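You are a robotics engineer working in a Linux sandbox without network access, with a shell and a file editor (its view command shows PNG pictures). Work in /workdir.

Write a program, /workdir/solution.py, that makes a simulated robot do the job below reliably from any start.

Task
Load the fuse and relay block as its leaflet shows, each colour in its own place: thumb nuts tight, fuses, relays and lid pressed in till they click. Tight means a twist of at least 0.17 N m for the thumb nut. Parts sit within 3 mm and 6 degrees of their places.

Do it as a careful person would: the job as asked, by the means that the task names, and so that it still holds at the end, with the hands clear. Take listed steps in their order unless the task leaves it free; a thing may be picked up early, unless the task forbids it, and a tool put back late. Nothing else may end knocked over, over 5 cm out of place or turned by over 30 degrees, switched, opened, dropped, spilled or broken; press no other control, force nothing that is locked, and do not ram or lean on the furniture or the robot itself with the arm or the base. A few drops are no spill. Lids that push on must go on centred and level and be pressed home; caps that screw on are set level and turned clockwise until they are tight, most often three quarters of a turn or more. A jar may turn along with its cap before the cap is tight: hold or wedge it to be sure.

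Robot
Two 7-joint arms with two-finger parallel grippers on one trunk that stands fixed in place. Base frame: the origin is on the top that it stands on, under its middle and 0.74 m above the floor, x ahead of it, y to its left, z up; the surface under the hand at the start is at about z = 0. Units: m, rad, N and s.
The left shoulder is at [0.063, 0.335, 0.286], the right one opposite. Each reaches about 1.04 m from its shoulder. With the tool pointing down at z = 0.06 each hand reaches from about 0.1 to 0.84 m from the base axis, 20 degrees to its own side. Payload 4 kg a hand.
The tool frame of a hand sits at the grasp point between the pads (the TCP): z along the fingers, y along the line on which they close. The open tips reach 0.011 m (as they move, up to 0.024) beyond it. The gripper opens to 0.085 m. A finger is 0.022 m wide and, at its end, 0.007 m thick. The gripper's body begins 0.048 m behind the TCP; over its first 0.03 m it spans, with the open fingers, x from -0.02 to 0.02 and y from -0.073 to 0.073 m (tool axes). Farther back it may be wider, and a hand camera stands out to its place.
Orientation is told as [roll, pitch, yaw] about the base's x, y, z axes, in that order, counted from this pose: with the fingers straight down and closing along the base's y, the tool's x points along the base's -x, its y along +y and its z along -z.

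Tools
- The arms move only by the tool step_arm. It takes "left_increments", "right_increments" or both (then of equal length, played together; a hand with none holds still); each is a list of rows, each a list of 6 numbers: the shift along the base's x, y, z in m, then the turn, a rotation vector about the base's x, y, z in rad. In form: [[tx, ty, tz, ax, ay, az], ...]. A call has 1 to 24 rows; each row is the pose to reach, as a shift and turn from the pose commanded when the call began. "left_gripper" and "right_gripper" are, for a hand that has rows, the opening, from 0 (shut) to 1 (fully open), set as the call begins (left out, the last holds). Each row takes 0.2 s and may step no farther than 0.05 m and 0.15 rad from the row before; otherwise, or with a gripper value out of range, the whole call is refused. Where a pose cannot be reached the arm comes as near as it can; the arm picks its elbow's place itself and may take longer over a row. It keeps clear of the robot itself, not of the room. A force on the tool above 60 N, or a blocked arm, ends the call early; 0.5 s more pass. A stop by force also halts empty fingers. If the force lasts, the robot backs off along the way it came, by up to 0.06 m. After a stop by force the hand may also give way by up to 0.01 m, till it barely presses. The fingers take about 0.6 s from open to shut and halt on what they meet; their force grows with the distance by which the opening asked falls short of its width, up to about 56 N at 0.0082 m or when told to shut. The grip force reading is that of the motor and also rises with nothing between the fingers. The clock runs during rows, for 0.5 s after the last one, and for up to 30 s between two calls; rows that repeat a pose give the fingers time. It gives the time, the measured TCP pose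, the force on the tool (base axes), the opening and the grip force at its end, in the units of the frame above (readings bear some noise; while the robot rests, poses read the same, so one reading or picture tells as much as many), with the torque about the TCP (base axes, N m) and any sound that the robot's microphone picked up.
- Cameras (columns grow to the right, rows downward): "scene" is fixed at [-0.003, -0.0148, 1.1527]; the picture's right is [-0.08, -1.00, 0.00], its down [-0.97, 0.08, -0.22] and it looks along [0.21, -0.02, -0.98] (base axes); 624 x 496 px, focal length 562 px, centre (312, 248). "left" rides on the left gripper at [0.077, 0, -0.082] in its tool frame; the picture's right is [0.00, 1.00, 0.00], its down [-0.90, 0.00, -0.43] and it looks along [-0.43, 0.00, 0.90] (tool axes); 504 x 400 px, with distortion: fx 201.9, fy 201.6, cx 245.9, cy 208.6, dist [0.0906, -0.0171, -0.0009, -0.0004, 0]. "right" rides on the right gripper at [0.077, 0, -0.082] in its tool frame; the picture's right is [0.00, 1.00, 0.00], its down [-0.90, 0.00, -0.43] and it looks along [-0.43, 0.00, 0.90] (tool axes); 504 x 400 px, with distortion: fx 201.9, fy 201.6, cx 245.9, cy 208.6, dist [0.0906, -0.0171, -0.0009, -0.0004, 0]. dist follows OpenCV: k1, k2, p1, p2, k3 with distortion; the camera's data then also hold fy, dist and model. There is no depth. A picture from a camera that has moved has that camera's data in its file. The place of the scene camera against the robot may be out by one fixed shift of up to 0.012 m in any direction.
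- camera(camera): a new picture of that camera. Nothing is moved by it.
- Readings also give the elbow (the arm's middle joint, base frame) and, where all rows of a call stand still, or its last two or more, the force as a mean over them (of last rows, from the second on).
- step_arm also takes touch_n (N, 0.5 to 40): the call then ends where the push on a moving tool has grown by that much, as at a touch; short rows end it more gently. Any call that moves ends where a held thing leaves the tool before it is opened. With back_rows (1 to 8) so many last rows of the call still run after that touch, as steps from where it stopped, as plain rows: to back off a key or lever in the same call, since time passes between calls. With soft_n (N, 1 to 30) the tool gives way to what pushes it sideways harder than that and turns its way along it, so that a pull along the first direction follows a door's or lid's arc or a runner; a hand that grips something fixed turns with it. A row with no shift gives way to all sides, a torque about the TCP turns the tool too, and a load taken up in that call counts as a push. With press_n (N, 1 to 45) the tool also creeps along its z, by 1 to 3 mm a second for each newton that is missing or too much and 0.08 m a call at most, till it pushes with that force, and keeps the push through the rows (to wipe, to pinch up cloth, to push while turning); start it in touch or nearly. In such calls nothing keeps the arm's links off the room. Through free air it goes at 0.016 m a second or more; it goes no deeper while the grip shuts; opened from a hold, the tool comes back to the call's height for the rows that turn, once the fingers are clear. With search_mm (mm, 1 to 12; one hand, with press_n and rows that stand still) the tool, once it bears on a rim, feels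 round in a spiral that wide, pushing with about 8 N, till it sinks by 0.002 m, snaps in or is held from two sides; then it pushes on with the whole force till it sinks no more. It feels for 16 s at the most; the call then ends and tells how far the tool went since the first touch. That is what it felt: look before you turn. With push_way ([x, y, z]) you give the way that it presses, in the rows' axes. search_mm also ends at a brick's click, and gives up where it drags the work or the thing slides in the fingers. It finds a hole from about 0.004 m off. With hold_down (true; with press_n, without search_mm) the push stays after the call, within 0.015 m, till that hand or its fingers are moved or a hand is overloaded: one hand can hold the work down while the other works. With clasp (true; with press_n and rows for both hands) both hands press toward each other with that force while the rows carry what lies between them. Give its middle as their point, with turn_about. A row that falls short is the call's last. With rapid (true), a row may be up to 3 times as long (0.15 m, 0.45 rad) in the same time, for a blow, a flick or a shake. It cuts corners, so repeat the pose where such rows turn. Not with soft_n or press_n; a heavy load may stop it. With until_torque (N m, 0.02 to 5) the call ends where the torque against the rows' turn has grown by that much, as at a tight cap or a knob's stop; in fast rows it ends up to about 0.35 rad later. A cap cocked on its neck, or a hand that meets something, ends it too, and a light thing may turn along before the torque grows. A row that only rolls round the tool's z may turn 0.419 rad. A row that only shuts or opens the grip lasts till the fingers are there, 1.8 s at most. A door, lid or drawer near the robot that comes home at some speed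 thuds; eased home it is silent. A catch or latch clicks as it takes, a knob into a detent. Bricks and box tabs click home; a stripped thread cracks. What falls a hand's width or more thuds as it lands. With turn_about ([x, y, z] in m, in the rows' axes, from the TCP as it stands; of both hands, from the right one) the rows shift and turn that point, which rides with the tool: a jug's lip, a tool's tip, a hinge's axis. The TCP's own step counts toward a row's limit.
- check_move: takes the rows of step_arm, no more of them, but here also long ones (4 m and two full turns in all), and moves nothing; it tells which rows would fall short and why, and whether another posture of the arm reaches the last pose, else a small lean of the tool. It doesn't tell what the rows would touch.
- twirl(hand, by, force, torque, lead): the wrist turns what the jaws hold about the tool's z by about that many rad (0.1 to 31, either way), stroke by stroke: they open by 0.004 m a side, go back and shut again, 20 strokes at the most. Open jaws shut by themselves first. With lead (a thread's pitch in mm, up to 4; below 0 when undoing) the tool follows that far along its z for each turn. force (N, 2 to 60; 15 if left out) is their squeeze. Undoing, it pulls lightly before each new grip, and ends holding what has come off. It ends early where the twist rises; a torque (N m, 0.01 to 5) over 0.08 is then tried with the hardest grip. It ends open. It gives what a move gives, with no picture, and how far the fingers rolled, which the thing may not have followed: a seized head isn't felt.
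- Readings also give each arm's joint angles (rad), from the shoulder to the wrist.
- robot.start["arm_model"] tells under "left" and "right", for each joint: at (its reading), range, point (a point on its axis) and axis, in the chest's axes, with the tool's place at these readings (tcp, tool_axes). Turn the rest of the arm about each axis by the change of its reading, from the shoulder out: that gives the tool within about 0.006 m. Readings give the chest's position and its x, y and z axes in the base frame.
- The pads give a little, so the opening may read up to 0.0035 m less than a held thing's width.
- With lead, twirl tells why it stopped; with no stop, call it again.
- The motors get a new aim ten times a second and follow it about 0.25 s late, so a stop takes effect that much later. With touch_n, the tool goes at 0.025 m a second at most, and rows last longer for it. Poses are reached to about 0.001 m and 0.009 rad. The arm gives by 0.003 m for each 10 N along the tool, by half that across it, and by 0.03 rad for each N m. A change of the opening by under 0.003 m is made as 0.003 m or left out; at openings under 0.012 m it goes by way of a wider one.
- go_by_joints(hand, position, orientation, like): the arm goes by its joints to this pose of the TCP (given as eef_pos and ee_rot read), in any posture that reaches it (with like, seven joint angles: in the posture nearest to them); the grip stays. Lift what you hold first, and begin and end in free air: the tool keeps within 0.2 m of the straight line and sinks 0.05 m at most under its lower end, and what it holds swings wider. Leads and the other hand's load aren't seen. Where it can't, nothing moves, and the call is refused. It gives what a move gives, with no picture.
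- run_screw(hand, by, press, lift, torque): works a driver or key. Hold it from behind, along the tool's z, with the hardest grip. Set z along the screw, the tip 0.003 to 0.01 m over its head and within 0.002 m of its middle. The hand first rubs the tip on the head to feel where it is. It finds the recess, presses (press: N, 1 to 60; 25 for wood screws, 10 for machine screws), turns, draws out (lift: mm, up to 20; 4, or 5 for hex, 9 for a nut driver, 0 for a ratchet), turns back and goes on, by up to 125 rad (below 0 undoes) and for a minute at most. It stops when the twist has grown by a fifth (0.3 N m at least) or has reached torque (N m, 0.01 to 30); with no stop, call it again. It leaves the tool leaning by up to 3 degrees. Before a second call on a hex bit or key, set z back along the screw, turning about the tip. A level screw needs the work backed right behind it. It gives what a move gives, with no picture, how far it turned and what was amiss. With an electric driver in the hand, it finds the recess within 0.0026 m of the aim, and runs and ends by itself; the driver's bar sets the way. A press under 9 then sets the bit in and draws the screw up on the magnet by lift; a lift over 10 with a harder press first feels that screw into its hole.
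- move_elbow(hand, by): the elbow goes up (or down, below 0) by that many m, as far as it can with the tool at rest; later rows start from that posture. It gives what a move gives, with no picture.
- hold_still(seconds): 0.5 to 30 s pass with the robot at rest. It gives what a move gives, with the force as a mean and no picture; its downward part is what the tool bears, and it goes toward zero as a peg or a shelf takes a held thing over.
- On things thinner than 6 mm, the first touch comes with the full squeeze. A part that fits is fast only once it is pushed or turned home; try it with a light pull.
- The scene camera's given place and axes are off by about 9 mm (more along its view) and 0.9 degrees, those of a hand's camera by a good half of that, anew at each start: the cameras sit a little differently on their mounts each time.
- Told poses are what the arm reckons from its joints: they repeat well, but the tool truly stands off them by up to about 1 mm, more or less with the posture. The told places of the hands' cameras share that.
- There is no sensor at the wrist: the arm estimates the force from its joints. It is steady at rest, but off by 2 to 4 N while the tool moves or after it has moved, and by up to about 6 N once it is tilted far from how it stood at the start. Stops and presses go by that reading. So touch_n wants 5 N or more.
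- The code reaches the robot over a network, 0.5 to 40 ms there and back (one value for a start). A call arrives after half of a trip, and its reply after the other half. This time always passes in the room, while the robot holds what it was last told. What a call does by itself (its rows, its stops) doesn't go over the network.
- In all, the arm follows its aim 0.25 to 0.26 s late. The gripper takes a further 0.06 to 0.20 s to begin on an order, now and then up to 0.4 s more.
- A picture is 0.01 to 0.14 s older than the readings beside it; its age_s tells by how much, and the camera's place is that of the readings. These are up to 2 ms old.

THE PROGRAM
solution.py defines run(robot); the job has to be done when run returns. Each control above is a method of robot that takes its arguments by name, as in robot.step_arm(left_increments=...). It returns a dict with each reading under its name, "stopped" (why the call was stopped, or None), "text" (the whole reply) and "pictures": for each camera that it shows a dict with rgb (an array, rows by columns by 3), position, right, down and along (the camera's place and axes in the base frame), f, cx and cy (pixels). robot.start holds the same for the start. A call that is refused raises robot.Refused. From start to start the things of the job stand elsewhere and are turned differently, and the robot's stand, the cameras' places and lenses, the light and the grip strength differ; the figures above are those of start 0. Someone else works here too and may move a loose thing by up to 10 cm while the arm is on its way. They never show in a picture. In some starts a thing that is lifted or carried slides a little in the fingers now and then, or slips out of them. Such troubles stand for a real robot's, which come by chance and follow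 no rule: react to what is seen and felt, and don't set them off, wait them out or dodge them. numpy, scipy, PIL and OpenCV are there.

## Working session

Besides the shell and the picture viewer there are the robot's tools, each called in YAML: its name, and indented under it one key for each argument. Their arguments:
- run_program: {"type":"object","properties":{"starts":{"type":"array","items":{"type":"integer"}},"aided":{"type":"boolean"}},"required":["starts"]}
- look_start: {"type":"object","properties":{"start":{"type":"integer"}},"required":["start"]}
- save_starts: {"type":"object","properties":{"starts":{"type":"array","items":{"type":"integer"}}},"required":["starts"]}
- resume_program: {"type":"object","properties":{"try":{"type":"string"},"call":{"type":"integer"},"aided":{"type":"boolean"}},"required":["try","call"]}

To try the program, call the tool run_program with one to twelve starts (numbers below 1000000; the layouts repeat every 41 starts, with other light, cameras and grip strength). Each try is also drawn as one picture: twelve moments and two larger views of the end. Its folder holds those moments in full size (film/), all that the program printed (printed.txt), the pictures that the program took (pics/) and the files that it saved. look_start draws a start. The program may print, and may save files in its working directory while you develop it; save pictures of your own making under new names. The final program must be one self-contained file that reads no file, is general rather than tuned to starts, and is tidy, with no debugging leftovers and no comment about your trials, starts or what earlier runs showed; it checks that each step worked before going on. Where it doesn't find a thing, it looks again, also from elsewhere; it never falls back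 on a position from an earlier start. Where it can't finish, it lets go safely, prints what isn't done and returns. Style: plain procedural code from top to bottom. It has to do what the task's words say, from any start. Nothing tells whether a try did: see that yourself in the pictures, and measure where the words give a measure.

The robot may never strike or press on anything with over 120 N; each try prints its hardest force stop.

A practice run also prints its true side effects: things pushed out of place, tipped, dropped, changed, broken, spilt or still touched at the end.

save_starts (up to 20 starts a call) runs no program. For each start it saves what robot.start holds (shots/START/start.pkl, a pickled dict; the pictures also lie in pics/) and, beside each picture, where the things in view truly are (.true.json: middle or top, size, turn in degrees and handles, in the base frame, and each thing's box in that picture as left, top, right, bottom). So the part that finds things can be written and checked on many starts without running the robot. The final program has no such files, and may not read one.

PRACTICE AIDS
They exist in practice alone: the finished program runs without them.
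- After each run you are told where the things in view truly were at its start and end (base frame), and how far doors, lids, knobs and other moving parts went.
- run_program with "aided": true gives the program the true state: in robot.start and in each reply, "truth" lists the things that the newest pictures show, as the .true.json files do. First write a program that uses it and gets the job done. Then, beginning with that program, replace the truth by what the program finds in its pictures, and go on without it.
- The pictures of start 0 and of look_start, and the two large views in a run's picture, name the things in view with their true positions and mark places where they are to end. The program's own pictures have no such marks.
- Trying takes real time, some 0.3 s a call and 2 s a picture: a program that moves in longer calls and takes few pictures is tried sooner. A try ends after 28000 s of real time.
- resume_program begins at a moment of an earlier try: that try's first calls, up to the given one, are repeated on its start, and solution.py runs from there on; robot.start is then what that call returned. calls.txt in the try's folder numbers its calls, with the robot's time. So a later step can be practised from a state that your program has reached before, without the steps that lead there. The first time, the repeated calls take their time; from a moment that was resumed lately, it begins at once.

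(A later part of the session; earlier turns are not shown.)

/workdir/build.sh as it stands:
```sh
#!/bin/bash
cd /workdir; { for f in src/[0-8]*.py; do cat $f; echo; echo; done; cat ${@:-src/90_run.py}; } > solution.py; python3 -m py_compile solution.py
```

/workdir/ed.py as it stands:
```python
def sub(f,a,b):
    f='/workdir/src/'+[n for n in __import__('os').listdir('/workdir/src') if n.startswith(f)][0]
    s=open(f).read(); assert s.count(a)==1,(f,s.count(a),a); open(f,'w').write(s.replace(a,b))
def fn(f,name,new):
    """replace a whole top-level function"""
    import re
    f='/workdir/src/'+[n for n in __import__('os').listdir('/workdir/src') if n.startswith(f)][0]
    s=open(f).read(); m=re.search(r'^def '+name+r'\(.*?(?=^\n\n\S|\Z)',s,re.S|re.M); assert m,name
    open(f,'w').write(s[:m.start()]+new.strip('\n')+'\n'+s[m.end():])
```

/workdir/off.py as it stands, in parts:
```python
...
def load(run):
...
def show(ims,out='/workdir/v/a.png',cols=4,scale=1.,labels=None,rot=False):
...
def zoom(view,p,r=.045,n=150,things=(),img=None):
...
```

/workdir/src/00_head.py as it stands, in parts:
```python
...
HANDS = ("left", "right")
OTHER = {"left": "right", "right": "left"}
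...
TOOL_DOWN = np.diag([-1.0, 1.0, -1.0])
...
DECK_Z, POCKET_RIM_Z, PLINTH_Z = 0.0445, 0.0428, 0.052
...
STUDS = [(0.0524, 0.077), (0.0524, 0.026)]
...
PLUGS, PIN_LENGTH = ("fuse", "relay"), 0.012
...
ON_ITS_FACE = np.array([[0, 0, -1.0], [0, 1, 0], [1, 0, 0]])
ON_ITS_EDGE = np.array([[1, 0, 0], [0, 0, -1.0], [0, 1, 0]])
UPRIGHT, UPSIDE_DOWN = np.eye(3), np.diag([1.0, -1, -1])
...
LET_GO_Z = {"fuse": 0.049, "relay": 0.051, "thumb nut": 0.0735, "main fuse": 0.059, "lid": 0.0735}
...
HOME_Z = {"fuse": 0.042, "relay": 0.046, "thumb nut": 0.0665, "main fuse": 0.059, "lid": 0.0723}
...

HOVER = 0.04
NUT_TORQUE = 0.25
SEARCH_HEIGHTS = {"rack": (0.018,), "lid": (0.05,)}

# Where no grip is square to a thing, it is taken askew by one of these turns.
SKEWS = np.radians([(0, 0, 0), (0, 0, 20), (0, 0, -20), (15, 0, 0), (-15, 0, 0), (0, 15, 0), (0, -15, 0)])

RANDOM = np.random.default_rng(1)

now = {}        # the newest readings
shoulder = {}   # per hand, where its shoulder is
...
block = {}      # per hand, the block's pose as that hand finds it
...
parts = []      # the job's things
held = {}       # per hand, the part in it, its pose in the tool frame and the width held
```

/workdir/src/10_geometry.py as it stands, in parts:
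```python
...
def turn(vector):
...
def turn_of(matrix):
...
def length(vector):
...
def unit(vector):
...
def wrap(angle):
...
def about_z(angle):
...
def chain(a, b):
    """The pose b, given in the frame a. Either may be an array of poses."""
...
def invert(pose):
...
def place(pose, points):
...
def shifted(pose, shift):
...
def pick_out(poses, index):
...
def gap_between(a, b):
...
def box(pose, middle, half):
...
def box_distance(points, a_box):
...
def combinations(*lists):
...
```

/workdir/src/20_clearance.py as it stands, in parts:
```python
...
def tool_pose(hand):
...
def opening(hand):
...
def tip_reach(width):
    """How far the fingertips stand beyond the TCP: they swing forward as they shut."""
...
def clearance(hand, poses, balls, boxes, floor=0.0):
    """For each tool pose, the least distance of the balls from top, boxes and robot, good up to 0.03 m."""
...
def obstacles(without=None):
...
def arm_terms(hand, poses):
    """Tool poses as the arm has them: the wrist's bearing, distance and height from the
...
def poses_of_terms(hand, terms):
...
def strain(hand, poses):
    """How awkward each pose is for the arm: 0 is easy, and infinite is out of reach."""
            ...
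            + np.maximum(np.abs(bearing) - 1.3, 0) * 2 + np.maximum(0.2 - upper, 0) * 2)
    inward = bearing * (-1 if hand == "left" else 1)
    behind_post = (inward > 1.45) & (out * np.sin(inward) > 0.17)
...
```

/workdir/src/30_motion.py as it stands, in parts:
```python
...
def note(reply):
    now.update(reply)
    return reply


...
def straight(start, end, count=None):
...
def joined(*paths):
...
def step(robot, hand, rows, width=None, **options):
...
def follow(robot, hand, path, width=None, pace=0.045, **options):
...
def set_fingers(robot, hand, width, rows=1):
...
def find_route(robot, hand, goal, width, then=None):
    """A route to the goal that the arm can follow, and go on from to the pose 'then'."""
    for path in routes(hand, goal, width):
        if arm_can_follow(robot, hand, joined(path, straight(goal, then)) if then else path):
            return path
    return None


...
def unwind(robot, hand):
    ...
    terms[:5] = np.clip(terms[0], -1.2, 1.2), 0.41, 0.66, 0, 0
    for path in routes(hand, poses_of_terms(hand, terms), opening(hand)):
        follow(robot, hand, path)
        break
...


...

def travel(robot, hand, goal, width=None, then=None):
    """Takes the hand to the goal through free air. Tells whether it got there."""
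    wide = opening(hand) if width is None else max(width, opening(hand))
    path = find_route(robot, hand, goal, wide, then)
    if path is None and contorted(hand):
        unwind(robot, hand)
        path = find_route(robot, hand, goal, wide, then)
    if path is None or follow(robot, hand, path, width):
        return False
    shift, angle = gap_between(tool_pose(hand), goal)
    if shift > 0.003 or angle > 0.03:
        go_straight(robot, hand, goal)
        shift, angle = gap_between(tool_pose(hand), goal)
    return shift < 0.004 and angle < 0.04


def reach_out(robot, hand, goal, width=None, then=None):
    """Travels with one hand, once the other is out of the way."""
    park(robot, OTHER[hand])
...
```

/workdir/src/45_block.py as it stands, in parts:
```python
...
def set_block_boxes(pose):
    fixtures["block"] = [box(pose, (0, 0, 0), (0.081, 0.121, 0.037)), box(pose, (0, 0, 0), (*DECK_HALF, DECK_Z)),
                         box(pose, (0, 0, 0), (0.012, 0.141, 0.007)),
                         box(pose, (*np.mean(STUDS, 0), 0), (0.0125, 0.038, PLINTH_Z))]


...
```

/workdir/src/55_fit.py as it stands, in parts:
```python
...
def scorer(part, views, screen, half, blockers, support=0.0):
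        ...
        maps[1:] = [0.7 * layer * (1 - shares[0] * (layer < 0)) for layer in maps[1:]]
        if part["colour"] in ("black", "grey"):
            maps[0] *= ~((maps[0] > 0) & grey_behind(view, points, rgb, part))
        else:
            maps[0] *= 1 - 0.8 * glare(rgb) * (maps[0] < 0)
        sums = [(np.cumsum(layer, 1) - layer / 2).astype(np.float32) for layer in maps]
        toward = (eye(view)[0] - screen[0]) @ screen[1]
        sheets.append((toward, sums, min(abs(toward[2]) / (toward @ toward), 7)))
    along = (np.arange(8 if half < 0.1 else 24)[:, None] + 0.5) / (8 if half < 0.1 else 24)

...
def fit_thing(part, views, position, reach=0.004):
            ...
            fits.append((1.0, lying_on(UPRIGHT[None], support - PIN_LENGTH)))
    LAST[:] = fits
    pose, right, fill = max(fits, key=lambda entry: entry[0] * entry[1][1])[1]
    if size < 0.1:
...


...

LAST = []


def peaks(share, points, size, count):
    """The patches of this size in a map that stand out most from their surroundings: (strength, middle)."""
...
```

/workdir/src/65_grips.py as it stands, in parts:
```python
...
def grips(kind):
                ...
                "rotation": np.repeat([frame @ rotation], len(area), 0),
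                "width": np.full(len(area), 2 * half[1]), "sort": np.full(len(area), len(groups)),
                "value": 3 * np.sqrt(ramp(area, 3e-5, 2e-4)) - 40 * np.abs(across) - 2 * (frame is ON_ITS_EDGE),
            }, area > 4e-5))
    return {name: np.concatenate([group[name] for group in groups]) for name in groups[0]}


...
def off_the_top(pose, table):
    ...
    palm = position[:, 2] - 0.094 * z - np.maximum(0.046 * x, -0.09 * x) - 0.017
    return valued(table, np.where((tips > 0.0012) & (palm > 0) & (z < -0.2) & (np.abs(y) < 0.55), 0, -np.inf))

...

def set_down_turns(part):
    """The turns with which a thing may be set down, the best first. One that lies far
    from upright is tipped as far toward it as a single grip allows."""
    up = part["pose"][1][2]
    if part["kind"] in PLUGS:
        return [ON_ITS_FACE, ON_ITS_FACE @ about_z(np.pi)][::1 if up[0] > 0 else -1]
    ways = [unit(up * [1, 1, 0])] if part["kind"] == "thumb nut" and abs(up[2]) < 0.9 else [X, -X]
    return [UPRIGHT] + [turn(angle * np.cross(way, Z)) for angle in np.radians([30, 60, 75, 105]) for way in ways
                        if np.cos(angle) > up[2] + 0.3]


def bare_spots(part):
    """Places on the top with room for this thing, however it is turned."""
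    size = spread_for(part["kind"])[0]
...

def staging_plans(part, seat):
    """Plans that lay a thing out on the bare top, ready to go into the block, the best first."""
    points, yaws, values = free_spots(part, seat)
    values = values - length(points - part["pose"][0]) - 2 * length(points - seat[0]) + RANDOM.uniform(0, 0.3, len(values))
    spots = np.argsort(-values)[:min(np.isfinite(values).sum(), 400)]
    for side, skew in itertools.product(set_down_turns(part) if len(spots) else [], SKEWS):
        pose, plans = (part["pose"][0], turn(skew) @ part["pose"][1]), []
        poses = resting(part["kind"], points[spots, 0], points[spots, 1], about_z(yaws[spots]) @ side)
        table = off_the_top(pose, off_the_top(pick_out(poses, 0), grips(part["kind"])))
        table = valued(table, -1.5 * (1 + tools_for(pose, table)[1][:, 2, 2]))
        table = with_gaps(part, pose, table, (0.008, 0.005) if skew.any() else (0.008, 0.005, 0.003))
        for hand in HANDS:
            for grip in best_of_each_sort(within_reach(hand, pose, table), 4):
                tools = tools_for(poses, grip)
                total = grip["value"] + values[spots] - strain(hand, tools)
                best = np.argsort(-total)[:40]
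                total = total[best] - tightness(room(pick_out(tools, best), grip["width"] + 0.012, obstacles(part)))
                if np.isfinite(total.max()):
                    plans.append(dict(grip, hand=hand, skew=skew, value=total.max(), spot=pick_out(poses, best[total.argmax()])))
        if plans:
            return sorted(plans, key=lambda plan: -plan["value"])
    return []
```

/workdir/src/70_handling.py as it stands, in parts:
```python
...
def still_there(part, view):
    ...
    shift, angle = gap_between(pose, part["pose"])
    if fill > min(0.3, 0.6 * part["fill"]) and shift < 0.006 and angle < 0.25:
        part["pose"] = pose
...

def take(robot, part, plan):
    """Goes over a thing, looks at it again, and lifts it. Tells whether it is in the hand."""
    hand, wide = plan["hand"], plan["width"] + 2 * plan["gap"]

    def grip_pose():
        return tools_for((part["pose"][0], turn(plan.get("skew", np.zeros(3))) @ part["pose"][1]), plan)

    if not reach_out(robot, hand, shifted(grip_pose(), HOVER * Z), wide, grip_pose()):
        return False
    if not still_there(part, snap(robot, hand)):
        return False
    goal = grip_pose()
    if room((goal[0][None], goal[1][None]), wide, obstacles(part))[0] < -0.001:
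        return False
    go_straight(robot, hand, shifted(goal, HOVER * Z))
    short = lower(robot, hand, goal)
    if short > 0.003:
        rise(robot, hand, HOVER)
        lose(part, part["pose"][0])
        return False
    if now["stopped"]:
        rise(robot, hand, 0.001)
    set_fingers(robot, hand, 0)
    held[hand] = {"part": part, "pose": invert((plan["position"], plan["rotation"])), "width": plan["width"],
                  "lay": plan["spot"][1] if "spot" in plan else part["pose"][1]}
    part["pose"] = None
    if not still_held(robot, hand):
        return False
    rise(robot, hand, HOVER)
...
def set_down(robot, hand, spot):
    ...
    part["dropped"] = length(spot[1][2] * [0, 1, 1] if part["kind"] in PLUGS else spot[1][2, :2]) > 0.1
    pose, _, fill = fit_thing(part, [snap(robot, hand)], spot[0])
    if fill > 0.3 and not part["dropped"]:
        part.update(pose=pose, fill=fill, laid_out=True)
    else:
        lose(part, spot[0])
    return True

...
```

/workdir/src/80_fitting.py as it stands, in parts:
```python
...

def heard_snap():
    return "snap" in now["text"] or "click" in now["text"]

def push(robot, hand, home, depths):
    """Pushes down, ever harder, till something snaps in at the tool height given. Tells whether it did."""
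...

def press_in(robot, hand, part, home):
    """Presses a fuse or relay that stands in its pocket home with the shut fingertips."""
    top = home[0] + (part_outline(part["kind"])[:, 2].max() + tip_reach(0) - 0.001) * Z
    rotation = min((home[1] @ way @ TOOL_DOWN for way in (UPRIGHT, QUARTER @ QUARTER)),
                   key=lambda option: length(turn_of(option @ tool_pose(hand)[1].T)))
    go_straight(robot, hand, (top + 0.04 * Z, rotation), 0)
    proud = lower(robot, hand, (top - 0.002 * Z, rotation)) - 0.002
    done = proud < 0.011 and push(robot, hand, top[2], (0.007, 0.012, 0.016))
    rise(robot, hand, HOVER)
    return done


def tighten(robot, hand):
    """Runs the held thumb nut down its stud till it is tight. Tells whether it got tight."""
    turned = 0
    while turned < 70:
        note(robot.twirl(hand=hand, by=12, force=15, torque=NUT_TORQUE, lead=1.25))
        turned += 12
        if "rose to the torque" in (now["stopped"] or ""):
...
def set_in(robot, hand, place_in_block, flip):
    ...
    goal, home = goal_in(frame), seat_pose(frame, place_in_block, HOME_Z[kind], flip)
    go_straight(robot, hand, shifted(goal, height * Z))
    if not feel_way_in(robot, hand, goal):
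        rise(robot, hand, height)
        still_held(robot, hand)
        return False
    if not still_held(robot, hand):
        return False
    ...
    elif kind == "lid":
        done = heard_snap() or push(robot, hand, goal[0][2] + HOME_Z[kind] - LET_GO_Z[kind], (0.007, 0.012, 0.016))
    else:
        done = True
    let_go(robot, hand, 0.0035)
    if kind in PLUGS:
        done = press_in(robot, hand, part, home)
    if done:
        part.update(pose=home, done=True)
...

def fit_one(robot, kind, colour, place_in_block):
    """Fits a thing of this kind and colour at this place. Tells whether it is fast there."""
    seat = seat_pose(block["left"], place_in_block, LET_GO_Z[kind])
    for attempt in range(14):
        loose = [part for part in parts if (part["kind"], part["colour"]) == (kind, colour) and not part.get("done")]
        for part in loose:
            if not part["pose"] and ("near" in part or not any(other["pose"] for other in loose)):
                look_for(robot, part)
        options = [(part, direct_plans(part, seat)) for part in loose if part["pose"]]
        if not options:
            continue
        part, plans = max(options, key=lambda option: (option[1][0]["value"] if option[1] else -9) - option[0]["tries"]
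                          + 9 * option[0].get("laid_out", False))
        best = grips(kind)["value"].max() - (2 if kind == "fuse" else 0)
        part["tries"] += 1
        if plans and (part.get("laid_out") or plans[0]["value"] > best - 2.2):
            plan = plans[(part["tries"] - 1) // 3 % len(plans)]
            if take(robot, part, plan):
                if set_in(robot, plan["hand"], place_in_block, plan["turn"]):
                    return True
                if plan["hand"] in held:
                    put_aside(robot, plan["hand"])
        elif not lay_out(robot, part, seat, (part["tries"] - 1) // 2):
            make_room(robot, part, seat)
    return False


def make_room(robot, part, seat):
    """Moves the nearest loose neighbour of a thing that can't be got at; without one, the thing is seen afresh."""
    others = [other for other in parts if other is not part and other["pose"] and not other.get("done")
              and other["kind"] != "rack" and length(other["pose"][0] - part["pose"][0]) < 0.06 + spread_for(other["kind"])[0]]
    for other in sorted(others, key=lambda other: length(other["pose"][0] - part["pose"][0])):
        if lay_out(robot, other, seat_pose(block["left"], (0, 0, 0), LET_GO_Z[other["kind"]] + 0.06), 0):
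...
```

```bash
cd /workdir
cat > t21.py <<'E'
from off import *
L=load('015_start0')
vs=[v for v in L['views'] if 1000<v['time']<1250 and v['tag']=='take']
p=np.array([.166,.071,.005])
ims=[]
for v in [vs[0],vs[2],vs[5],vs[8],vs[-1]]:
    ims.append(zoom(v,p,.04,200))
for v in [vs[0],vs[2],vs[5],vs[8],vs[-1]]:
    e=evenly_lit(v); s=(share_of('green',e)*255).astype(np.uint8); g=(glare(e)*255).astype(np.uint8)
    ims.append(zoom(v,p,.04,200,img=np.dstack([g,s,0*g])))
    px=project(v,p[None]+np.array([[0.005,0.003,0.004],[.03,0,0],[-.03,0,0]])).astype(int)
    print([np.round(tints(e[y,x]),2) for x,y in px])
show(ims,cols=5)
E
python3 t21.py
```

```text
[array([124.65,   0.19,   1.54], dtype=float32), array([142.72,   0.16,   1.1 ], dtype=float32), array([135.76,   0.18,   1.05], dtype=float32)]
[array([125.36,   0.22,   1.5 ], dtype=float32), array([146.39,   0.14,   1.02], dtype=float32), array([134.48,   0.18,   1.1 ], dtype=float32)]
[array([125.61,   0.24,   1.48], dtype=float32), array([136.81,   0.16,   1.04], dtype=float32), array([140.91,   0.2 ,   1.07], dtype=float32)]
[array([125.83,   0.2 ,   1.54], dtype=float32), array([128.1 ,   0.15,   1.06], dtype=float32), array([139.4 ,   0.19,   1.05], dtype=float32)]
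[array([129.65,   1.01,   0.78], dtype=float32), array([132.95,   0.14,   0.93], dtype=float32), array([127.11,   0.17,   1.16], dtype=float32)]
```

View /workdir/v/a.png

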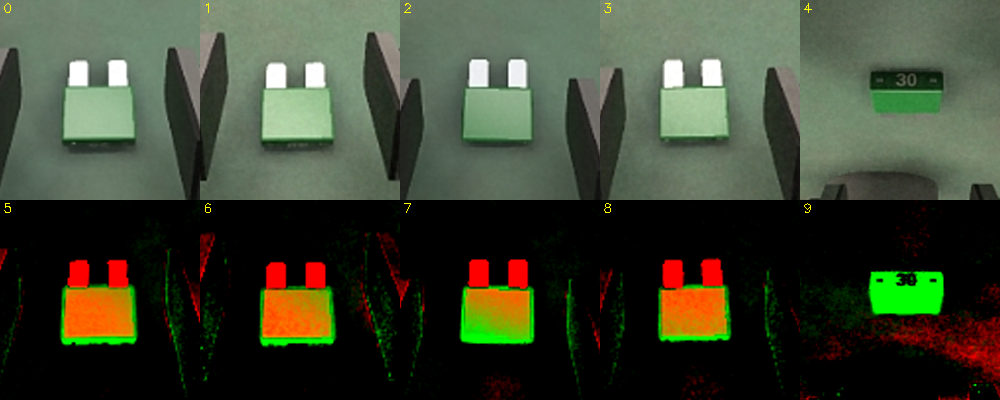

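```bash
cd /workdir && python3 - <<'E'
import json,glob,collections
names=collections.Counter()
for s in range(41):
    seen={}
    for f in glob.glob(f'shots/{s}/pics/*.true.json')+glob.glob(f'shots/{s}/*.true.json'):
        d=json.load(open(f))
        for t in (d if isinstance(d,list) else d.get('things',d)):
            seen[(t['name'],tuple(t['centre']))]=t
    for (n,c),t in seen.items():
        names[n]+=1
        if (n in('maxi fuse','plug-in relay') and (t['tilt']!=90 or c[2]>0.0115)) or (n in('thumb nut','main fuse') and t['tilt']>1): print(s,n,c,t['tilt'],t['yaw'],t['foot_top_z'])
print(names)
E
```

```text
0 maxi fuse (0.287, -0.231, 0.012) 117 -17.0 [0.0, 0.023]
7 plug-in relay (0.417, -0.078, 0.025) 0 -90.0 [0.006, 0.044]
17 maxi fuse (0.327, -0.086, 0.01) 111 -86.0 [0.0, 0.021]
18 maxi fuse (0.305, -0.132, 0.006) 94 -165.0 [0.0, 0.012]
18 plug-in relay (0.356, -0.135, 0.013) 76 -108.0 [-0.003, 0.028]
19 plug-in relay (0.321, -0.199, 0.014) 90 -58.0 [0.0, 0.028]
20 maxi fuse (0.374, -0.183, 0.007) 66 0.0 [-0.004, 0.018]
20 plug-in relay (0.327, 0.004, 0.015) 88 -113.0 [0.0, 0.031]
28 maxi fuse (0.31, -0.303, 0.006) 79 -86.0 [-0.003, 0.015]
33 maxi fuse (0.308, -0.087, 0.007) 98 -158.0 [0.0, 0.014]
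Counter({'maxi fuse': 319, 'plug-in relay': 240, 'thumb nut': 51, 'main fuse': 40, 'fuse block lid': 6})
```

```bash
cd /workdir && cat > src/x_e9.py <<'E'
def run(robot):
    restore('/workdir/runs/015_start0/log.pkl',557); note(robot.start); robot=Counted(robot)
    part=[p for p in parts if p['colour']=='yellow' and not p.get('done')][0]
    part['pose']=None; part['near']=np.array([.287,-.231,.01]); part['dropped']=True
    look_for(robot,part)
    h='right'
    p=part['pose'][0]
    for yaw in (np.pi/2,-np.pi/2):
        goal=(p+(0.005+tip_reach(0))*Z-0.003*Y, about_z(yaw)@TOOL_DOWN)
        T('room',room((goal[0][None],goal[1][None]),0.0,obstacles(part)))
        if reach_out(robot,h,shifted(goal,.04*Z),0.0,goal): break
    lower(robot,h,shifted(goal,-.01*Z)); R(h,'touch')
    for k in range(4):
        step(robot,h,np.outer(np.arange(1,6)*.002,[0,-1,0,0,0,0]),press_n=5); R(h,'drag')
        T(true_near({'truth':now['truth']},'fuse',tool_pose(h)[0]*[1,1,0]))
    rise(robot,h,.04); v=snap(robot,h); T(true_near(v,'fuse',p))
    dump()
E
./build.sh src/90_run.py src/x_log.py src/x_e9.py
```

```text
(no output)
```

resume_program:
  try: "015_start0"
  call: 557
  aided: true

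```text
start 0: the program ran to its end; ended at 1342 s after 39 calls; force stops 1, the hardest at 60 N; side effects: none; picture: runs/018_start0/film.png
truly, at the start (base frame, m): main fuse middle [0.191, 0.16, 0.007], turned -92.0 degrees; maxi fuse middle [0.336, -0.247, 0.005], turned -104.0 degrees; maxi fuse middle [0.381, -0.243, 0.005], turned -26.0 degrees; maxi fuse middle [0.287, -0.231, 0.012], turned -17.0 degrees; maxi fuse middle [0.142, -0.028, 0.005], turned 160.0 degrees; maxi fuse middle [0.301, -0.565, 0.005], turned -152.0 degrees; maxi fuse middle [0.417, -0.147, 0.005], turned 164.0 degrees; maxi fuse middle [0.432, -0.214, 0.005], turned 139.0 degrees; plug-in relay middle [0.162, -0.214, 0.011], turned -172.0 degrees; plug-in relay middle [0.215, -0.24, 0.011], turned 1.0 degrees; plug-in relay middle [0.429, -0.084, 0.011], turned -87.0 degrees; plug-in relay middle [0.144, -0.127, 0.011], turned 146.0 degrees; plug-in relay middle [0.096, -0.218, 0.011], turned -91.0 degrees; thumb nut middle [0.105, 0.031, 0.013], turned 160.0 degrees; thumb nut middle [0.314, 0.055, 0.013], turned -111.0 degrees; fuse block lid middle [0.435, 0.311, 0.036], turned -126.0 degrees
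truly, at the end (base frame, m): main fuse middle [0.327, -0.04, 0.059], turned 90.0 degrees; maxi fuse middle [0.224, 0.011, 0.042], turned 90.0 degrees; maxi fuse middle [0.224, -0.017, 0.042], turned 90.0 degrees; maxi fuse middle [0.294, -0.24, 0.006], turned -14.0 degrees; maxi fuse middle [0.27, -0.017, 0.042], turned -90.0 degrees; maxi fuse middle [0.27, 0.011, 0.042], turned 90.0 degrees; maxi fuse middle [0.27, -0.045, 0.042], turned -90.0 degrees; maxi fuse middle [0.27, -0.073, 0.042], turned -90.0 degrees; plug-in relay middle [0.162, -0.214, 0.011], turned -172.0 degrees; plug-in relay middle [0.215, -0.24, 0.011], turned 1.0 degrees; plug-in relay middle [0.429, -0.084, 0.011], turned -87.0 degrees; plug-in relay middle [0.144, -0.127, 0.011], turned 146.0 degrees; plug-in relay middle [0.212, -0.601, 0.011], turned -110.0 degrees; plug-in relay middle [0.096, -0.218, 0.011], turned -91.0 degrees; thumb nut middle [0.327, -0.064, 0.066], turned -67.0 degrees; thumb nut middle [0.327, -0.013, 0.066], turned 149.0 degrees
```

```bash
cd /workdir && cat runs/018_start0/trace.txt | cut -c1-250
```

```text
[1284 c561]     unwind right [-0.07, 0.32, 1.01, 1.53, -0.27, 1.44, 0.3] [-0.82, 0.24, -0.03, 1.44, 0.01, 1.46, -0.01]
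[1318 c584]   looked for yellow fuse [287.0, -231.2, 12.4] up[0.87, 0.01, -0.49] 0.6796 true-bel [0.0, 0.2, -0.4] tilt 117 yaw -17.0
[1318 c584] room [0.01]
[1335 c590]       step p [287.5, -234.4, 38.9] F [-0.1, -1.8, 0.5] w 0.0 | stopped in row 17 (right hand): the force on the tool changed by as much as was asked; the commanded pose now lies on the row's line, as far along as the tool got
[1335 c590] touch p [287.5, -234.4, 38.9] F [-0.1, -1.8, 0.5] w 0.0 | stopped in row 17 (right hand): the force on the tool changed by as much as was asked; the commanded pose now lies on the row's line, as far along as the tool got
[1336 c591] drag p [287.2, -244.8, 36.5] F [-0.5, -1.5, 0.7] w 0.0 | 
[1336 c591] true-bel [5.8, 9.8, 7.0] tilt 99 yaw -15.0
[1338 c592] drag p [287.2, -254.2, 33.3] F [-0.8, -0.8, 0.4] w 0.0 | 
[1338 c592] true-bel [7.8, 18.2, 6.0] tilt 90 yaw -105.0
[1339 c593]       step p [286.9, -261.3, 32.8] F [-0.8, -0.9, 1.7] w 0.0 | stopped in row 5 (right hand): the force on the tool passed its limit at 60 N (the readings are from after the stop); the commanded pose is now the measured one
[1339 c593] drag p [286.9, -261.3, 32.8] F [-0.8, -0.9, 1.7] w 0.0 | stopped in row 5 (right hand): the force on the tool passed its limit at 60 N (the readings are from after the stop); the commanded pose is now the measured one
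[1339 c593] true-bel [8.1, 23.3, 6.0] tilt 90 yaw -108.0
[1341 c594] drag p [287.9, -271.8, 30.4] F [-1.3, -0.3, 0.2] w 0.0 | 
[1341 c594] true-bel [6.1, 31.8, 6.0] tilt 95 yaw -14.0
[1342 c596] true-bel [7.0, -8.8, -6.4] tilt 95 yaw -14.0
```

```bash
cd /workdir && ls runs | tail -3 && cat > t21.py <<'E'
from off import *
L=load('018_start0')
p=np.array([.29,-.235,.008])
vs=L['views']
show([zoom(v,p,.06,260) for v in vs[-4:]],cols=4)
print([t for t in vs[-1]['truth'] if length(np.array(t['centre'])-p)<.08])
E
python3 t21.py
```

```text
016_start3
017_start3
018_start0
[{'name': 'maxi fuse', 'centre': [0.294, -0.24, 0.006], 'size': [0.009, 0.029, 0.034], 'yaw': -14.0, 'tilt': 95, 'foot_top_z': [0.0, 0.012]}, {'name': 'plug-in relay', 'centre': [0.215, -0.24, 0.011], 'size': [0.028, 0.022, 0.038], 'yaw': 1.0, 'tilt': 90, 'foot_top_z': [0.0, 0.022]}]
```

View /workdir/v/a.png

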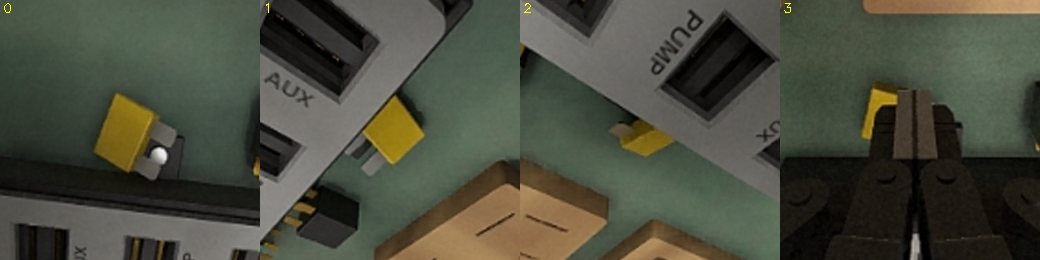

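```bash
cd /workdir
cat > t22.py <<'E'
from off import *
def case(run,t,goal_fn):
    L=load(run); v=min([v for v in L['views'] if v['tag']=='take'],key=lambda v:abs(v['time']-t))
    parts[:]=v['state']['parts']; hand=v['name']
    now[hand+'_eef_pos']=v['tool'][0]; now[hand+'_ee_rot']=Rotation.from_matrix(v['tool'][1]@TOOL_DOWN).as_euler('xyz'); now[hand+'_joint angles']=v['q']
    return L,v,hand
L,v,hand=case('015_start3',243,None)
part=min([p for p in parts if p['pose']],key=lambda p:length(p['pose'][0][:2]-v['tool'][0][:2]))
start=v['tool']; print(start, arm_terms(hand,start), v['q'])
held[hand]={'part':part,'pose':chain(invert(shifted(start,-HOVER*Z)),part['pose'])}; part['pose']=None
balls=carried_balls(hand,.0245)
for dz in (0,.02,.05,.1,.15,.2,.3):
    p=shifted(start,dz*Z); print(dz,clearance(hand,(p[0][None],p[1][None]),balls,obstacles())*1e3)
for yaw in range(0,360,30):
    goal=(np.array([.45,.24,.076]),about_z(np.radians(yaw))@start[1])
    print(yaw,strain(hand,goal),arm_terms(hand,goal),clearance(hand,(goal[0][None],goal[1][None]),balls,obstacles())*1e3,len(list(routes(hand,goal,.0245))))
E
python3 t22.py
```

```text
(array([0.12, 0.22, 0.08]), array([[ 0.67, -0.72, -0.18],
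       [-0.69, -0.69,  0.19],
       [-0.26,  0.  , -0.97]])) [ 1.33  0.51  0.37  0.22 -0.14 -2.13] [1.178, 0.766, -0.25, 1.592, -0.08, 0.654, -2.089]
0 [18.28]
0.02 [18.28]
0.05 [17.65]
0.1 [6.48]
0.15 [8.17]
0.2 [11.55]
0.3 [21.57]
0 0.37277569325494253 [ 0.85  0.68  0.37  0.26 -0.02 -1.66] [25.32] 0
30 inf [ 0.86  0.72  0.37  0.24  0.11 -1.14] [26.94] 0
60 inf [ 0.9   0.75  0.37  0.16  0.21 -0.65] [25.35] 0
90 inf [ 0.95  0.77  0.37  0.05  0.26 -0.18] [25.4] 0
120 inf [ 1.    0.77  0.37 -0.08  0.25  0.29] [27.37] 0
150 inf [ 1.05  0.75  0.37 -0.18  0.19  0.76] [27.67] 0
180 0.8515904549437481 [ 1.08  0.71  0.37 -0.25  0.08  1.26] [30.32] 0
210 0.23149719806531022 [ 1.08  0.67  0.37 -0.26 -0.05  1.78] [39.4] 0
240 0.0 [ 1.06  0.63  0.37 -0.19 -0.18  2.33] [39.4] 0
270 0.41290215763822147 [ 1.    0.61  0.37 -0.06 -0.26  2.91] [30.76] 0
300 0.2787702708707429 [ 0.93  0.61  0.37  0.09 -0.25 -2.78] [27.71] 0
330 0.0 [ 0.88  0.64  0.37  0.21 -0.16 -2.2 ] [27.83] 0
```

```bash
cd /workdir && cat > /tmp/e1.py <<'E'
import sys; sys.path.insert(0,'/workdir')
from ed import *
sub('00','''# Where no grip is square to a thing, it is taken askew by one of these turns.
SKEWS = np.radians([(0, 0, 0), (0, 0, 20), (0, 0, -20), (15, 0, 0), (-15, 0, 0), (0, 15, 0), (0, -15, 0)])

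''','')
sub('00','''held = {} ''','''setbacks = []   # hands and tool poses that have failed for the thing being fitted
held = {} ''')
sub('20','''    inward = bearing *''','''    for name, (position, rotation) in setbacks:
        alike = (length(poses[0] - position) < 0.02) & ((poses[1] * rotation).sum((-1, -2)) > 2.9)
        cost = cost + 1.2 * (name == hand) * alike
    inward = bearing *''')
sub('30','''    now.update(reply)
''','''    sound = reply["text"].partition("heard:")[2].partition("\\n")[0]
    now.update(reply, snapped=now.get("snapped") or "snap" in sound or "click" in sound)
''')
fn('30','routes','''
def detours():
    """Ways round things, the plainest first: the margin to keep, a height, a bulge outward, and sidesteps at both ends."""
    plain = sorted(itertools.product((0, 0.09, 0.13, 0.18, 0.25, 0.33, 0.4), (0, 0.08, -0.08, 0.18)),
                   key=lambda option: option[0] + 2 * abs(option[1]))
    for height, bulge in plain:
        yield 0.022, height, bulge, np.zeros((2, 3))
    for margin in np.geomspace(0.022, 0.006, 120):
        yield margin, *plain[RANDOM.integers(len(plain))], RANDOM.normal(0, 0.035, (2, 3)) * [1, 1, 0]


def routes(hand, goal, width):
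    """Yields clear paths to the goal, each with its pace: up, round the arm's own foot, and down."""
    start, balls, boxes = tool_pose(hand), carried_balls(hand, width), obstacles()
    joints = now[hand + "_joint angles"]
    wound = (joints[4] + joints[6]) * (-1 if hand == "left" else 1)
    ends = clearance(hand, (np.array([start[0], goal[0]]), np.array([start[1], goal[1]])), balls, boxes)
    first, last = arm_terms(hand, start), arm_terms(hand, goal)
    twist = wound + wrap(first[5] - wound)
    twists = [t for t in last[5] + np.array([-2 * np.pi, 0, 2 * np.pi]) if abs(t) < 4.0]
    for end_twist in sorted(twists, key=lambda t: abs(t - twist) + 6 * max(abs(t) - 2.9, 0)):
        for margin, height, bulge, sidesteps in detours():
            up, over = (shifted(pose, side + max(height - pose[0][2], 0) * Z) for pose, side in zip((start, goal), sidesteps))
            a, b = arm_terms(hand, up), arm_terms(hand, over)
            a[5], b[5] = twist + wrap(a[5] - twist), end_twist + wrap(b[5] - end_twist)
            share = np.linspace(0, 1, int(np.abs((b - a) * [40, 80, 80, 30, 30, 25]).max() + 200 * abs(bulge)) + 2)[1:]
            terms = a + share[:, None] * (b - a)
            terms[:, 1] = np.maximum(terms[:, 1] + bulge * np.sin(np.pi * share), min(a[1], b[1], 0.26))
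            path = joined(straight(start, up), poses_of_terms(hand, terms), straight(over, goal))
            reach = np.abs(path[0] - start[0]).sum(1), np.abs(path[0] - goal[0]).sum(1)
            wanted = np.minimum(margin, np.minimum(ends[0] + 0.1 * reach[0], ends[1] + 0.1 * reach[1]) - 0.002)
            if (clearance(hand, path, balls, boxes) > wanted).all():
                yield path, 2 * margin
                break
''')
sub('30','''    for path in routes(hand, goal, width):
        if arm_can_follow(robot, hand, joined(path, straight(goal, then)) if then else path):
            return path
    return None''','''    for path, pace in routes(hand, goal, width):
        if arm_can_follow(robot, hand, joined(path, straight(goal, then)) if then else path):
            return path, pace
    return None''')
sub('30','''    for path in routes(hand, poses_of_terms(hand, terms), opening(hand)):
        follow(robot, hand, path)''','''    for path, pace in routes(hand, poses_of_terms(hand, terms), opening(hand)):
        follow(robot, hand, path, pace=pace)''')
fn('30','travel','''
def travel(robot, hand, goal, width=None, then=None):
    """Takes the hand to the goal through free air. Tells whether it got there."""
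    wide = opening(hand) if width is None else max(width, opening(hand))
    route = find_route(robot, hand, goal, wide, then)
    if route is None and contorted(hand):
        unwind(robot, hand)
        route = find_route(robot, hand, goal, wide, then)
    if route and not follow(robot, hand, route[0], width, route[1]):
        shift, angle = gap_between(tool_pose(hand), goal)
        if shift > 0.003 or angle > 0.03:
            go_straight(robot, hand, goal)
            shift, angle = gap_between(tool_pose(hand), goal)
        if shift < 0.004 and angle < 0.04:
            return True
    setbacks.append((hand, then or goal))
    return False
''')
sub('45','''                         box(pose, (0, 0, 0), (0.012, 0.141, 0.007)),
                         box(pose, (*np.mean(STUDS, 0), 0), (0.0125, 0.038, PLINTH_Z))]''','''                         box(pose, (0, 0, 0), (0.012, 0.141, 0.007)),
                         box(pose, (*np.mean(STUDS, 0), 0), (0.0125, 0.038, PLINTH_Z)),
                         box(pose, (0, 0, 0), (0.004, 0.135, 0.01))]''')
sub('55','''    LAST[:] = fits
''','')
sub('55','''LAST = []


''','')
sub('55','''        if part["colour"] in ("black", "grey"):
            maps[0] *= ~((maps[0] > 0) & grey_behind(view, points, rgb, part))
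        else:
            maps[0] *= 1 - 0.8 * glare(rgb) * (maps[0] < 0)
''','''        if part["colour"] in ("black", "grey"):
            maps[0] *= ~((maps[0] > 0) & grey_behind(view, points, rgb, part))
        else:
            maps[0] *= 1 - 0.8 * glare(rgb) * (maps[0] < 0)
        if part["kind"] == "fuse":
            maps[1] *= ~((maps[1] > 0) & grey_behind(view, points, rgb, part))
''')
fn('65','set_down_turns','''
def set_down_turns(part):
    """The turns with which a thing may be set down, the best first: in its usual way, tipped toward
    that as far as a single grip allows, or else on the side that it lies on."""
    up = part["pose"][1][2]
    if part["kind"] in PLUGS:
        turns = [ON_ITS_FACE, ON_ITS_FACE @ about_z(np.pi)][::1 if up[0] > 0 else -1]
    else:
        ways = [unit(up * [1, 1, 0])] if part["kind"] == "thumb nut" and abs(up[2]) < 0.9 else [X, -X]
        turns = [UPRIGHT] + [turn(angle * np.cross(way, Z)) for angle in np.radians([30, 60, 75, 105]) for way in ways
                             if np.cos(angle) > up[2] + 0.3]
    return turns + ([] if part.get("laid_out") else [part["pose"][1]])
''')
fn('65','staging_plans','''
def staging_plans(part, seat):
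    """Plans that lay a thing out on the bare top, ready to go into the block, the best first."""
    points, yaws, values = free_spots(part, seat)
    values = values - length(points - part["pose"][0]) - 2 * length(points - seat[0]) + RANDOM.uniform(0, 0.3, len(values))
    spots = np.argsort(-values)[:min(np.isfinite(values).sum(), 400)]
    pose, plans = part["pose"], []
    for side in set_down_turns(part) if len(spots) else []:
        poses = resting(part["kind"], points[spots, 0], points[spots, 1], about_z(yaws[spots]) @ side)
        table = off_the_top(pose, off_the_top(pick_out(poses, 0), grips(part["kind"])))
        table = valued(table, -1.5 * (1 + tools_for(pose, table)[1][:, 2, 2]))
        table = with_gaps(part, pose, table, (0.008, 0.005, 0.003))
        for hand in HANDS:
            for grip in best_of_each_sort(within_reach(hand, pose, table), 4):
                tools = tools_for(poses, grip)
                total = grip["value"] + values[spots] - strain(hand, tools)
                best = np.argsort(-total)[:40]
                total = total[best] - tightness(room(pick_out(tools, best), grip["width"] + 0.012, obstacles(part)))
                if grip["value"] > POOR_GRIP and np.isfinite(total.max()):
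                    plans.append(dict(grip, hand=hand, value=total.max(), spot=pick_out(poses, best[total.argmax()])))
        if plans:
            break
    return sorted(plans, key=lambda plan: -plan["value"])


def nudge_plan(part):
    """The best way to push a thing toward open space with the shut fingertips: hand, tool pose and stroke."""
    middle, outline, boxes = part["pose"][0], place(part["pose"], part_outline(part["kind"])), obstacles(part)
    heading, yaw, lean, height, far = combinations(np.radians(np.arange(0, 360, 15)), np.arange(4) * np.pi / 2, [-0.3, 0, 0.3],
                                                   support_at(middle) + np.array([0.0025, 0.012]), [0.035, 0.06, 0.1])
    way = about_z(heading) @ X
    rotation = about_z(heading) @ turn(np.outer(lean, X)) @ about_z(yaw) @ TOOL_DOWN
    height = height + 0.011 * np.abs(lean)
    behind = np.where(outline[:, 2:] > height + 0.003, (middle - outline) @ way.T, 0).max(0)
    tips = middle * [1, 1, 0] - (behind[:, None] + 0.014) * way + np.outer(height, Z)
    tools, strokes = (tips - tip_reach(0) * rotation[:, :, 2], rotation), (far[:, None] + 0.004) * way
    path = outline + np.multiply.outer(np.linspace(0, 1, 9), far[:, None] * way)[:, :, None]
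    near = [a_box for a_box in boxes + sight_blockers(part) if box_distance(middle, a_box) < 0.17]
    space = np.min([box_distance(path, a_box).min(-1) for a_box in near] + [np.ones(path.shape[:2])], 0)
    cost = np.where((behind > 0.003) & (space.min(0) > min(space[0, 0], 0) - 0.0015) & on_top(middle + strokes, 0.06),
                    3 * ramp(space[-1], 0.03, 0) + 8 * far + np.abs(lean) + 40 * height, np.inf)
    left = np.isfinite(cost)
    cost[left] += tightness(np.min([room(shifted(pick_out(tools, left), share * strokes[left]), 0.0, boxes)
                                    for share in np.linspace(0, 1, 5)], 0))
    costs = {hand: cost + np.maximum(strain(hand, tools), strain(hand, shifted(tools, strokes))) for hand in HANDS}
    hand = min(HANDS, key=lambda name: costs[name].min())
    k = costs[hand].argmin()
    return (hand, pick_out(tools, k), strokes[k]) if np.isfinite(costs[hand][k]) else None
''')
sub('65','''    return valued(table, np.where((tips > 0.0012) & (palm > 0) & (z < -0.2) & (np.abs(y) < 0.55), 0, -np.inf))''','''    usable = (tips > 0.0012) & (palm > 0) & (z < -0.2) & (np.abs(y) < np.where(table["endwise"], 0.12, 0.55))
    return among(table, usable)''')
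sub('65','''"sort": np.full(len(area), len(groups)),
''','''"sort": np.full(len(area), len(groups)),
                "endwise": np.full(len(area), frame is ON_ITS_EDGE and kind in PLUGS),
''')
sub('00','''HOVER = 0.04
''','''HOVER = 0.04
POOR_GRIP = -3.5
''')
sub('70','''    if fill > min(0.3, 0.6 * part["fill"]) and shift < 0.006 and angle < 0.25:''','''    if fill > 0.04 and shift < 0.006 and angle < 0.25:''')
fn('70','take','''
def take(robot, part, plan):
    """Goes over a thing, looks at it again, and lifts it. Tells whether it is in the hand."""
    hand, wide, goal = plan["hand"], plan["width"] + 2 * plan["gap"], tools_for(part["pose"], plan)
    if not reach_out(robot, hand, shifted(goal, HOVER * Z), wide, goal) or not still_there(part, snap(robot, hand)):
        return False
    goal = tools_for(part["pose"], plan)
    setbacks.append((hand, goal))
    if room((goal[0][None], goal[1][None]), wide, obstacles(part))[0] < -0.001:
        return False
    go_straight(robot, hand, shifted(goal, HOVER * Z))
    if lower(robot, hand, goal) > 0.003:
        rise(robot, hand, HOVER)
        lose(part, part["pose"][0])
        return False
    if now["stopped"]:
        rise(robot, hand, 0.001)
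    set_fingers(robot, hand, 0)
    held[hand] = {"part": part, "pose": invert((plan["position"], plan["rotation"])), "width": plan["width"],
                  "lay": plan["spot"][1] if "spot" in plan else part["pose"][1]}
    part.update(pose=None, laid_out=False)
    if not still_held(robot, hand):
        return False
    rise(robot, hand, HOVER)
    if still_held(robot, hand):
        setbacks.pop()
    return hand in held
''')
sub('70','''    pose, _, fill = fit_thing(part, [snap(robot, hand)], spot[0])
    if fill > 0.3 and not part["dropped"]:
        part.update(pose=pose, fill=fill, laid_out=True)
    else:
        lose(part, spot[0])
    return True''','''    part.update(pose=spot, laid_out=True)
    if part["dropped"]:
        lose(part, spot[0])
    else:
        still_there(part, snap(robot, hand))
    return True''')
fn('70','lay_out','''
def lay_out(robot, part, seat):
    """Moves a thing to where it can be taken for fitting. Tells whether there was a way to try."""
    plans = staging_plans(part, seat)
    if plans and take(robot, part, plans[0]) and not set_down(robot, plans[0]["hand"], plans[0]["spot"]):
        put_aside(robot, plans[0]["hand"])
    return bool(plans)


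def nudge(robot, part):
    """Pushes a thing that no grip can take toward open space. Tells whether there was a way to try."""
    plan = nudge_plan(part)
    if plan:
        hand, start, stroke = plan
        if reach_out(robot, hand, shifted(start, HOVER * Z), 0.0, start):
            if lower(robot, hand, start) < 0.002:
                go_straight(robot, hand, shifted(start, stroke), pace=0.003, touch_n=9)
            way = tool_pose(hand)[0] - start[0]
            go_straight(robot, hand, shifted(tool_pose(hand), -0.003 * unit(stroke)))
            rise(robot, hand, HOVER)
            lose(part, part["pose"][0] + way, dropped=True)
            setbacks.append((hand, start))
    return bool(plan)
''')
fn('80','heard_snap','''
def push(robot, hand, home):
    """Presses down ever harder, giving way sideways so that nothing jams, till something has
    snapped in with the tool at the height given. Tells whether it has."""
    for force in (15, 24, 32, 39, 45, None):
        if force:
            step(robot, hand, np.zeros((10, 6)), press_n=force, soft_n=2)
        else:
            step(robot, hand, np.outer(np.arange(1, 4) * -0.001, [0, 0, 1, 0, 0, 0]))
        if now["snapped"] and tool_pose(hand)[0][2] < home + 0.003:
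            return True
        if now["stopped"]:
            break
    return False


def ease_off(robot, hand):
    """Takes the push off the tool."""
    for _ in range(4):
        force = now[hand + "_contact_force"][2]
        if force > 5:
            step(robot, hand, [[0, 0, force / 3200, 0, 0, 0]])
''')
import re
f='/workdir/src/80_fitting.py'; s=open(f).read()
i=s.index('def push(robot, hand, home, depths)'); j=s.index('def press_in'); open(f,'w').write(s[:i]+s[j:])
fn('80','press_in','''
def press_in(robot, hand, part, home):
    """Presses a fuse or relay that stands in its pocket home with the shut fingertips, if need be
    with the other hand too. Tells whether it has snapped in."""
    top = home[0] + (part_outline(part["kind"])[:, 2].max() + tip_reach(0) - 0.001) * Z
    for hand in (hand, OTHER[hand], hand):
        tools = np.array([top] * 2), home[1] @ about_z(np.array([0, np.pi])) @ TOOL_DOWN
        cost = strain(hand, tools) + 0.2 * length(turn_of(tools[1] @ tool_pose(hand)[1].T))
        goal = pick_out(tools, cost.argmin())
        if np.isfinite(cost.min()) and reach_out(robot, hand, shifted(goal, 0.03 * Z), 0.0, goal):
            stands = lower(robot, hand, shifted(goal, -0.002 * Z)) < 0.015 and now["stopped"]
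            done = stands and push(robot, hand, top[2])
            ease_off(robot, hand)
            rise(robot, hand, 0.03)
            if done or not stands:
                return bool(done)
    return False
''')
sub('80','''        done = heard_snap() or push(robot, hand, goal[0][2] + HOME_Z[kind] - LET_GO_Z[kind], (0.007, 0.012, 0.016))
''','''        done = push(robot, hand, goal[0][2] + HOME_Z[kind] - LET_GO_Z[kind])
        ease_off(robot, hand)
''')
sub('80','''    go_straight(robot, hand, shifted(goal, height * Z))
    if not feel_way_in(robot, hand, goal):
''','''    go_straight(robot, hand, shifted(goal, height * Z))
    now["snapped"] = False
    if not feel_way_in(robot, hand, goal):
        setbacks.append((hand, goal))
        ease_off(robot, hand)
''')
sub('80','''    if kind in PLUGS:
        done = press_in(robot, hand, part, home)
''','''    if kind in PLUGS:
        done = press_in(robot, hand, part, home)
''')
fn('80','fit_one','''
def fit_one(robot, kind, colour, place_in_block):
    """Fits a thing of this kind and colour at this place. Tells whether it is fast there."""
    seat = seat_pose(block["left"], place_in_block, LET_GO_Z[kind])
    good = grips(kind)["value"].max() - (4.2 if kind == "fuse" else 2.2)
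    setbacks.clear()
    for _ in range(20):
        loose = [part for part in parts if (part["kind"], part["colour"]) == (kind, colour) and not part.get("done")]
        for part in loose:
            if not part["pose"] and ("near" in part or not any(other["pose"] for other in loose)):
                look_for(robot, part)
        options = [(part, direct_plans(part, seat)) for part in loose if part["pose"]]
        if not options:
            continue
        for part, _ in options:
            if kind in PLUGS and length(part["pose"][0] - seat[0]) < 0.007 and part["pose"][1][2, 2] > 0.95:
                if make_fast(robot, min(HANDS, key=lambda name: length(shoulder[name] - seat[0])), part, place_in_block):
                    return True
        part, plans = max(options, key=lambda option: (option[1][0]["value"] if option[1] else -9) - option[0]["tries"]
                          + 9 * option[0].get("laid_out", False))
        part["tries"] += 1
        if plans and plans[0]["value"] > good - 1.5 * part.get("laid_out", False):
            put_in(robot, part, plans[0], place_in_block)
        elif not lay_out(robot, part, seat):
            if plans:
                put_in(robot, part, plans[0], place_in_block)
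            elif not nudge(robot, part):
                make_room(robot, part)
        if part.get("done"):
            return True
    return False
''')
E
python3 /tmp/e1.py && grep -n "def " src/80_fitting.py
```

```text
3:def seat_pose(frame, place_in_block, height, flip=0.0):
8:def fit_held(hand, view):
24:def block_as_seen(hand, view, near):
30:    def changed(change):
43:def push(robot, hand, home):
58:def ease_off(robot, hand):
66:def press_in(robot, hand, part, home):
84:def tighten(robot, hand):
95:def feel_way_in(robot, hand, goal):
106:def set_in(robot, hand, place_in_block, flip):
111:    def goal_in(frame):
149:def fit_one(robot, kind, colour, place_in_block):
181:def make_room(robot, part, seat):
```

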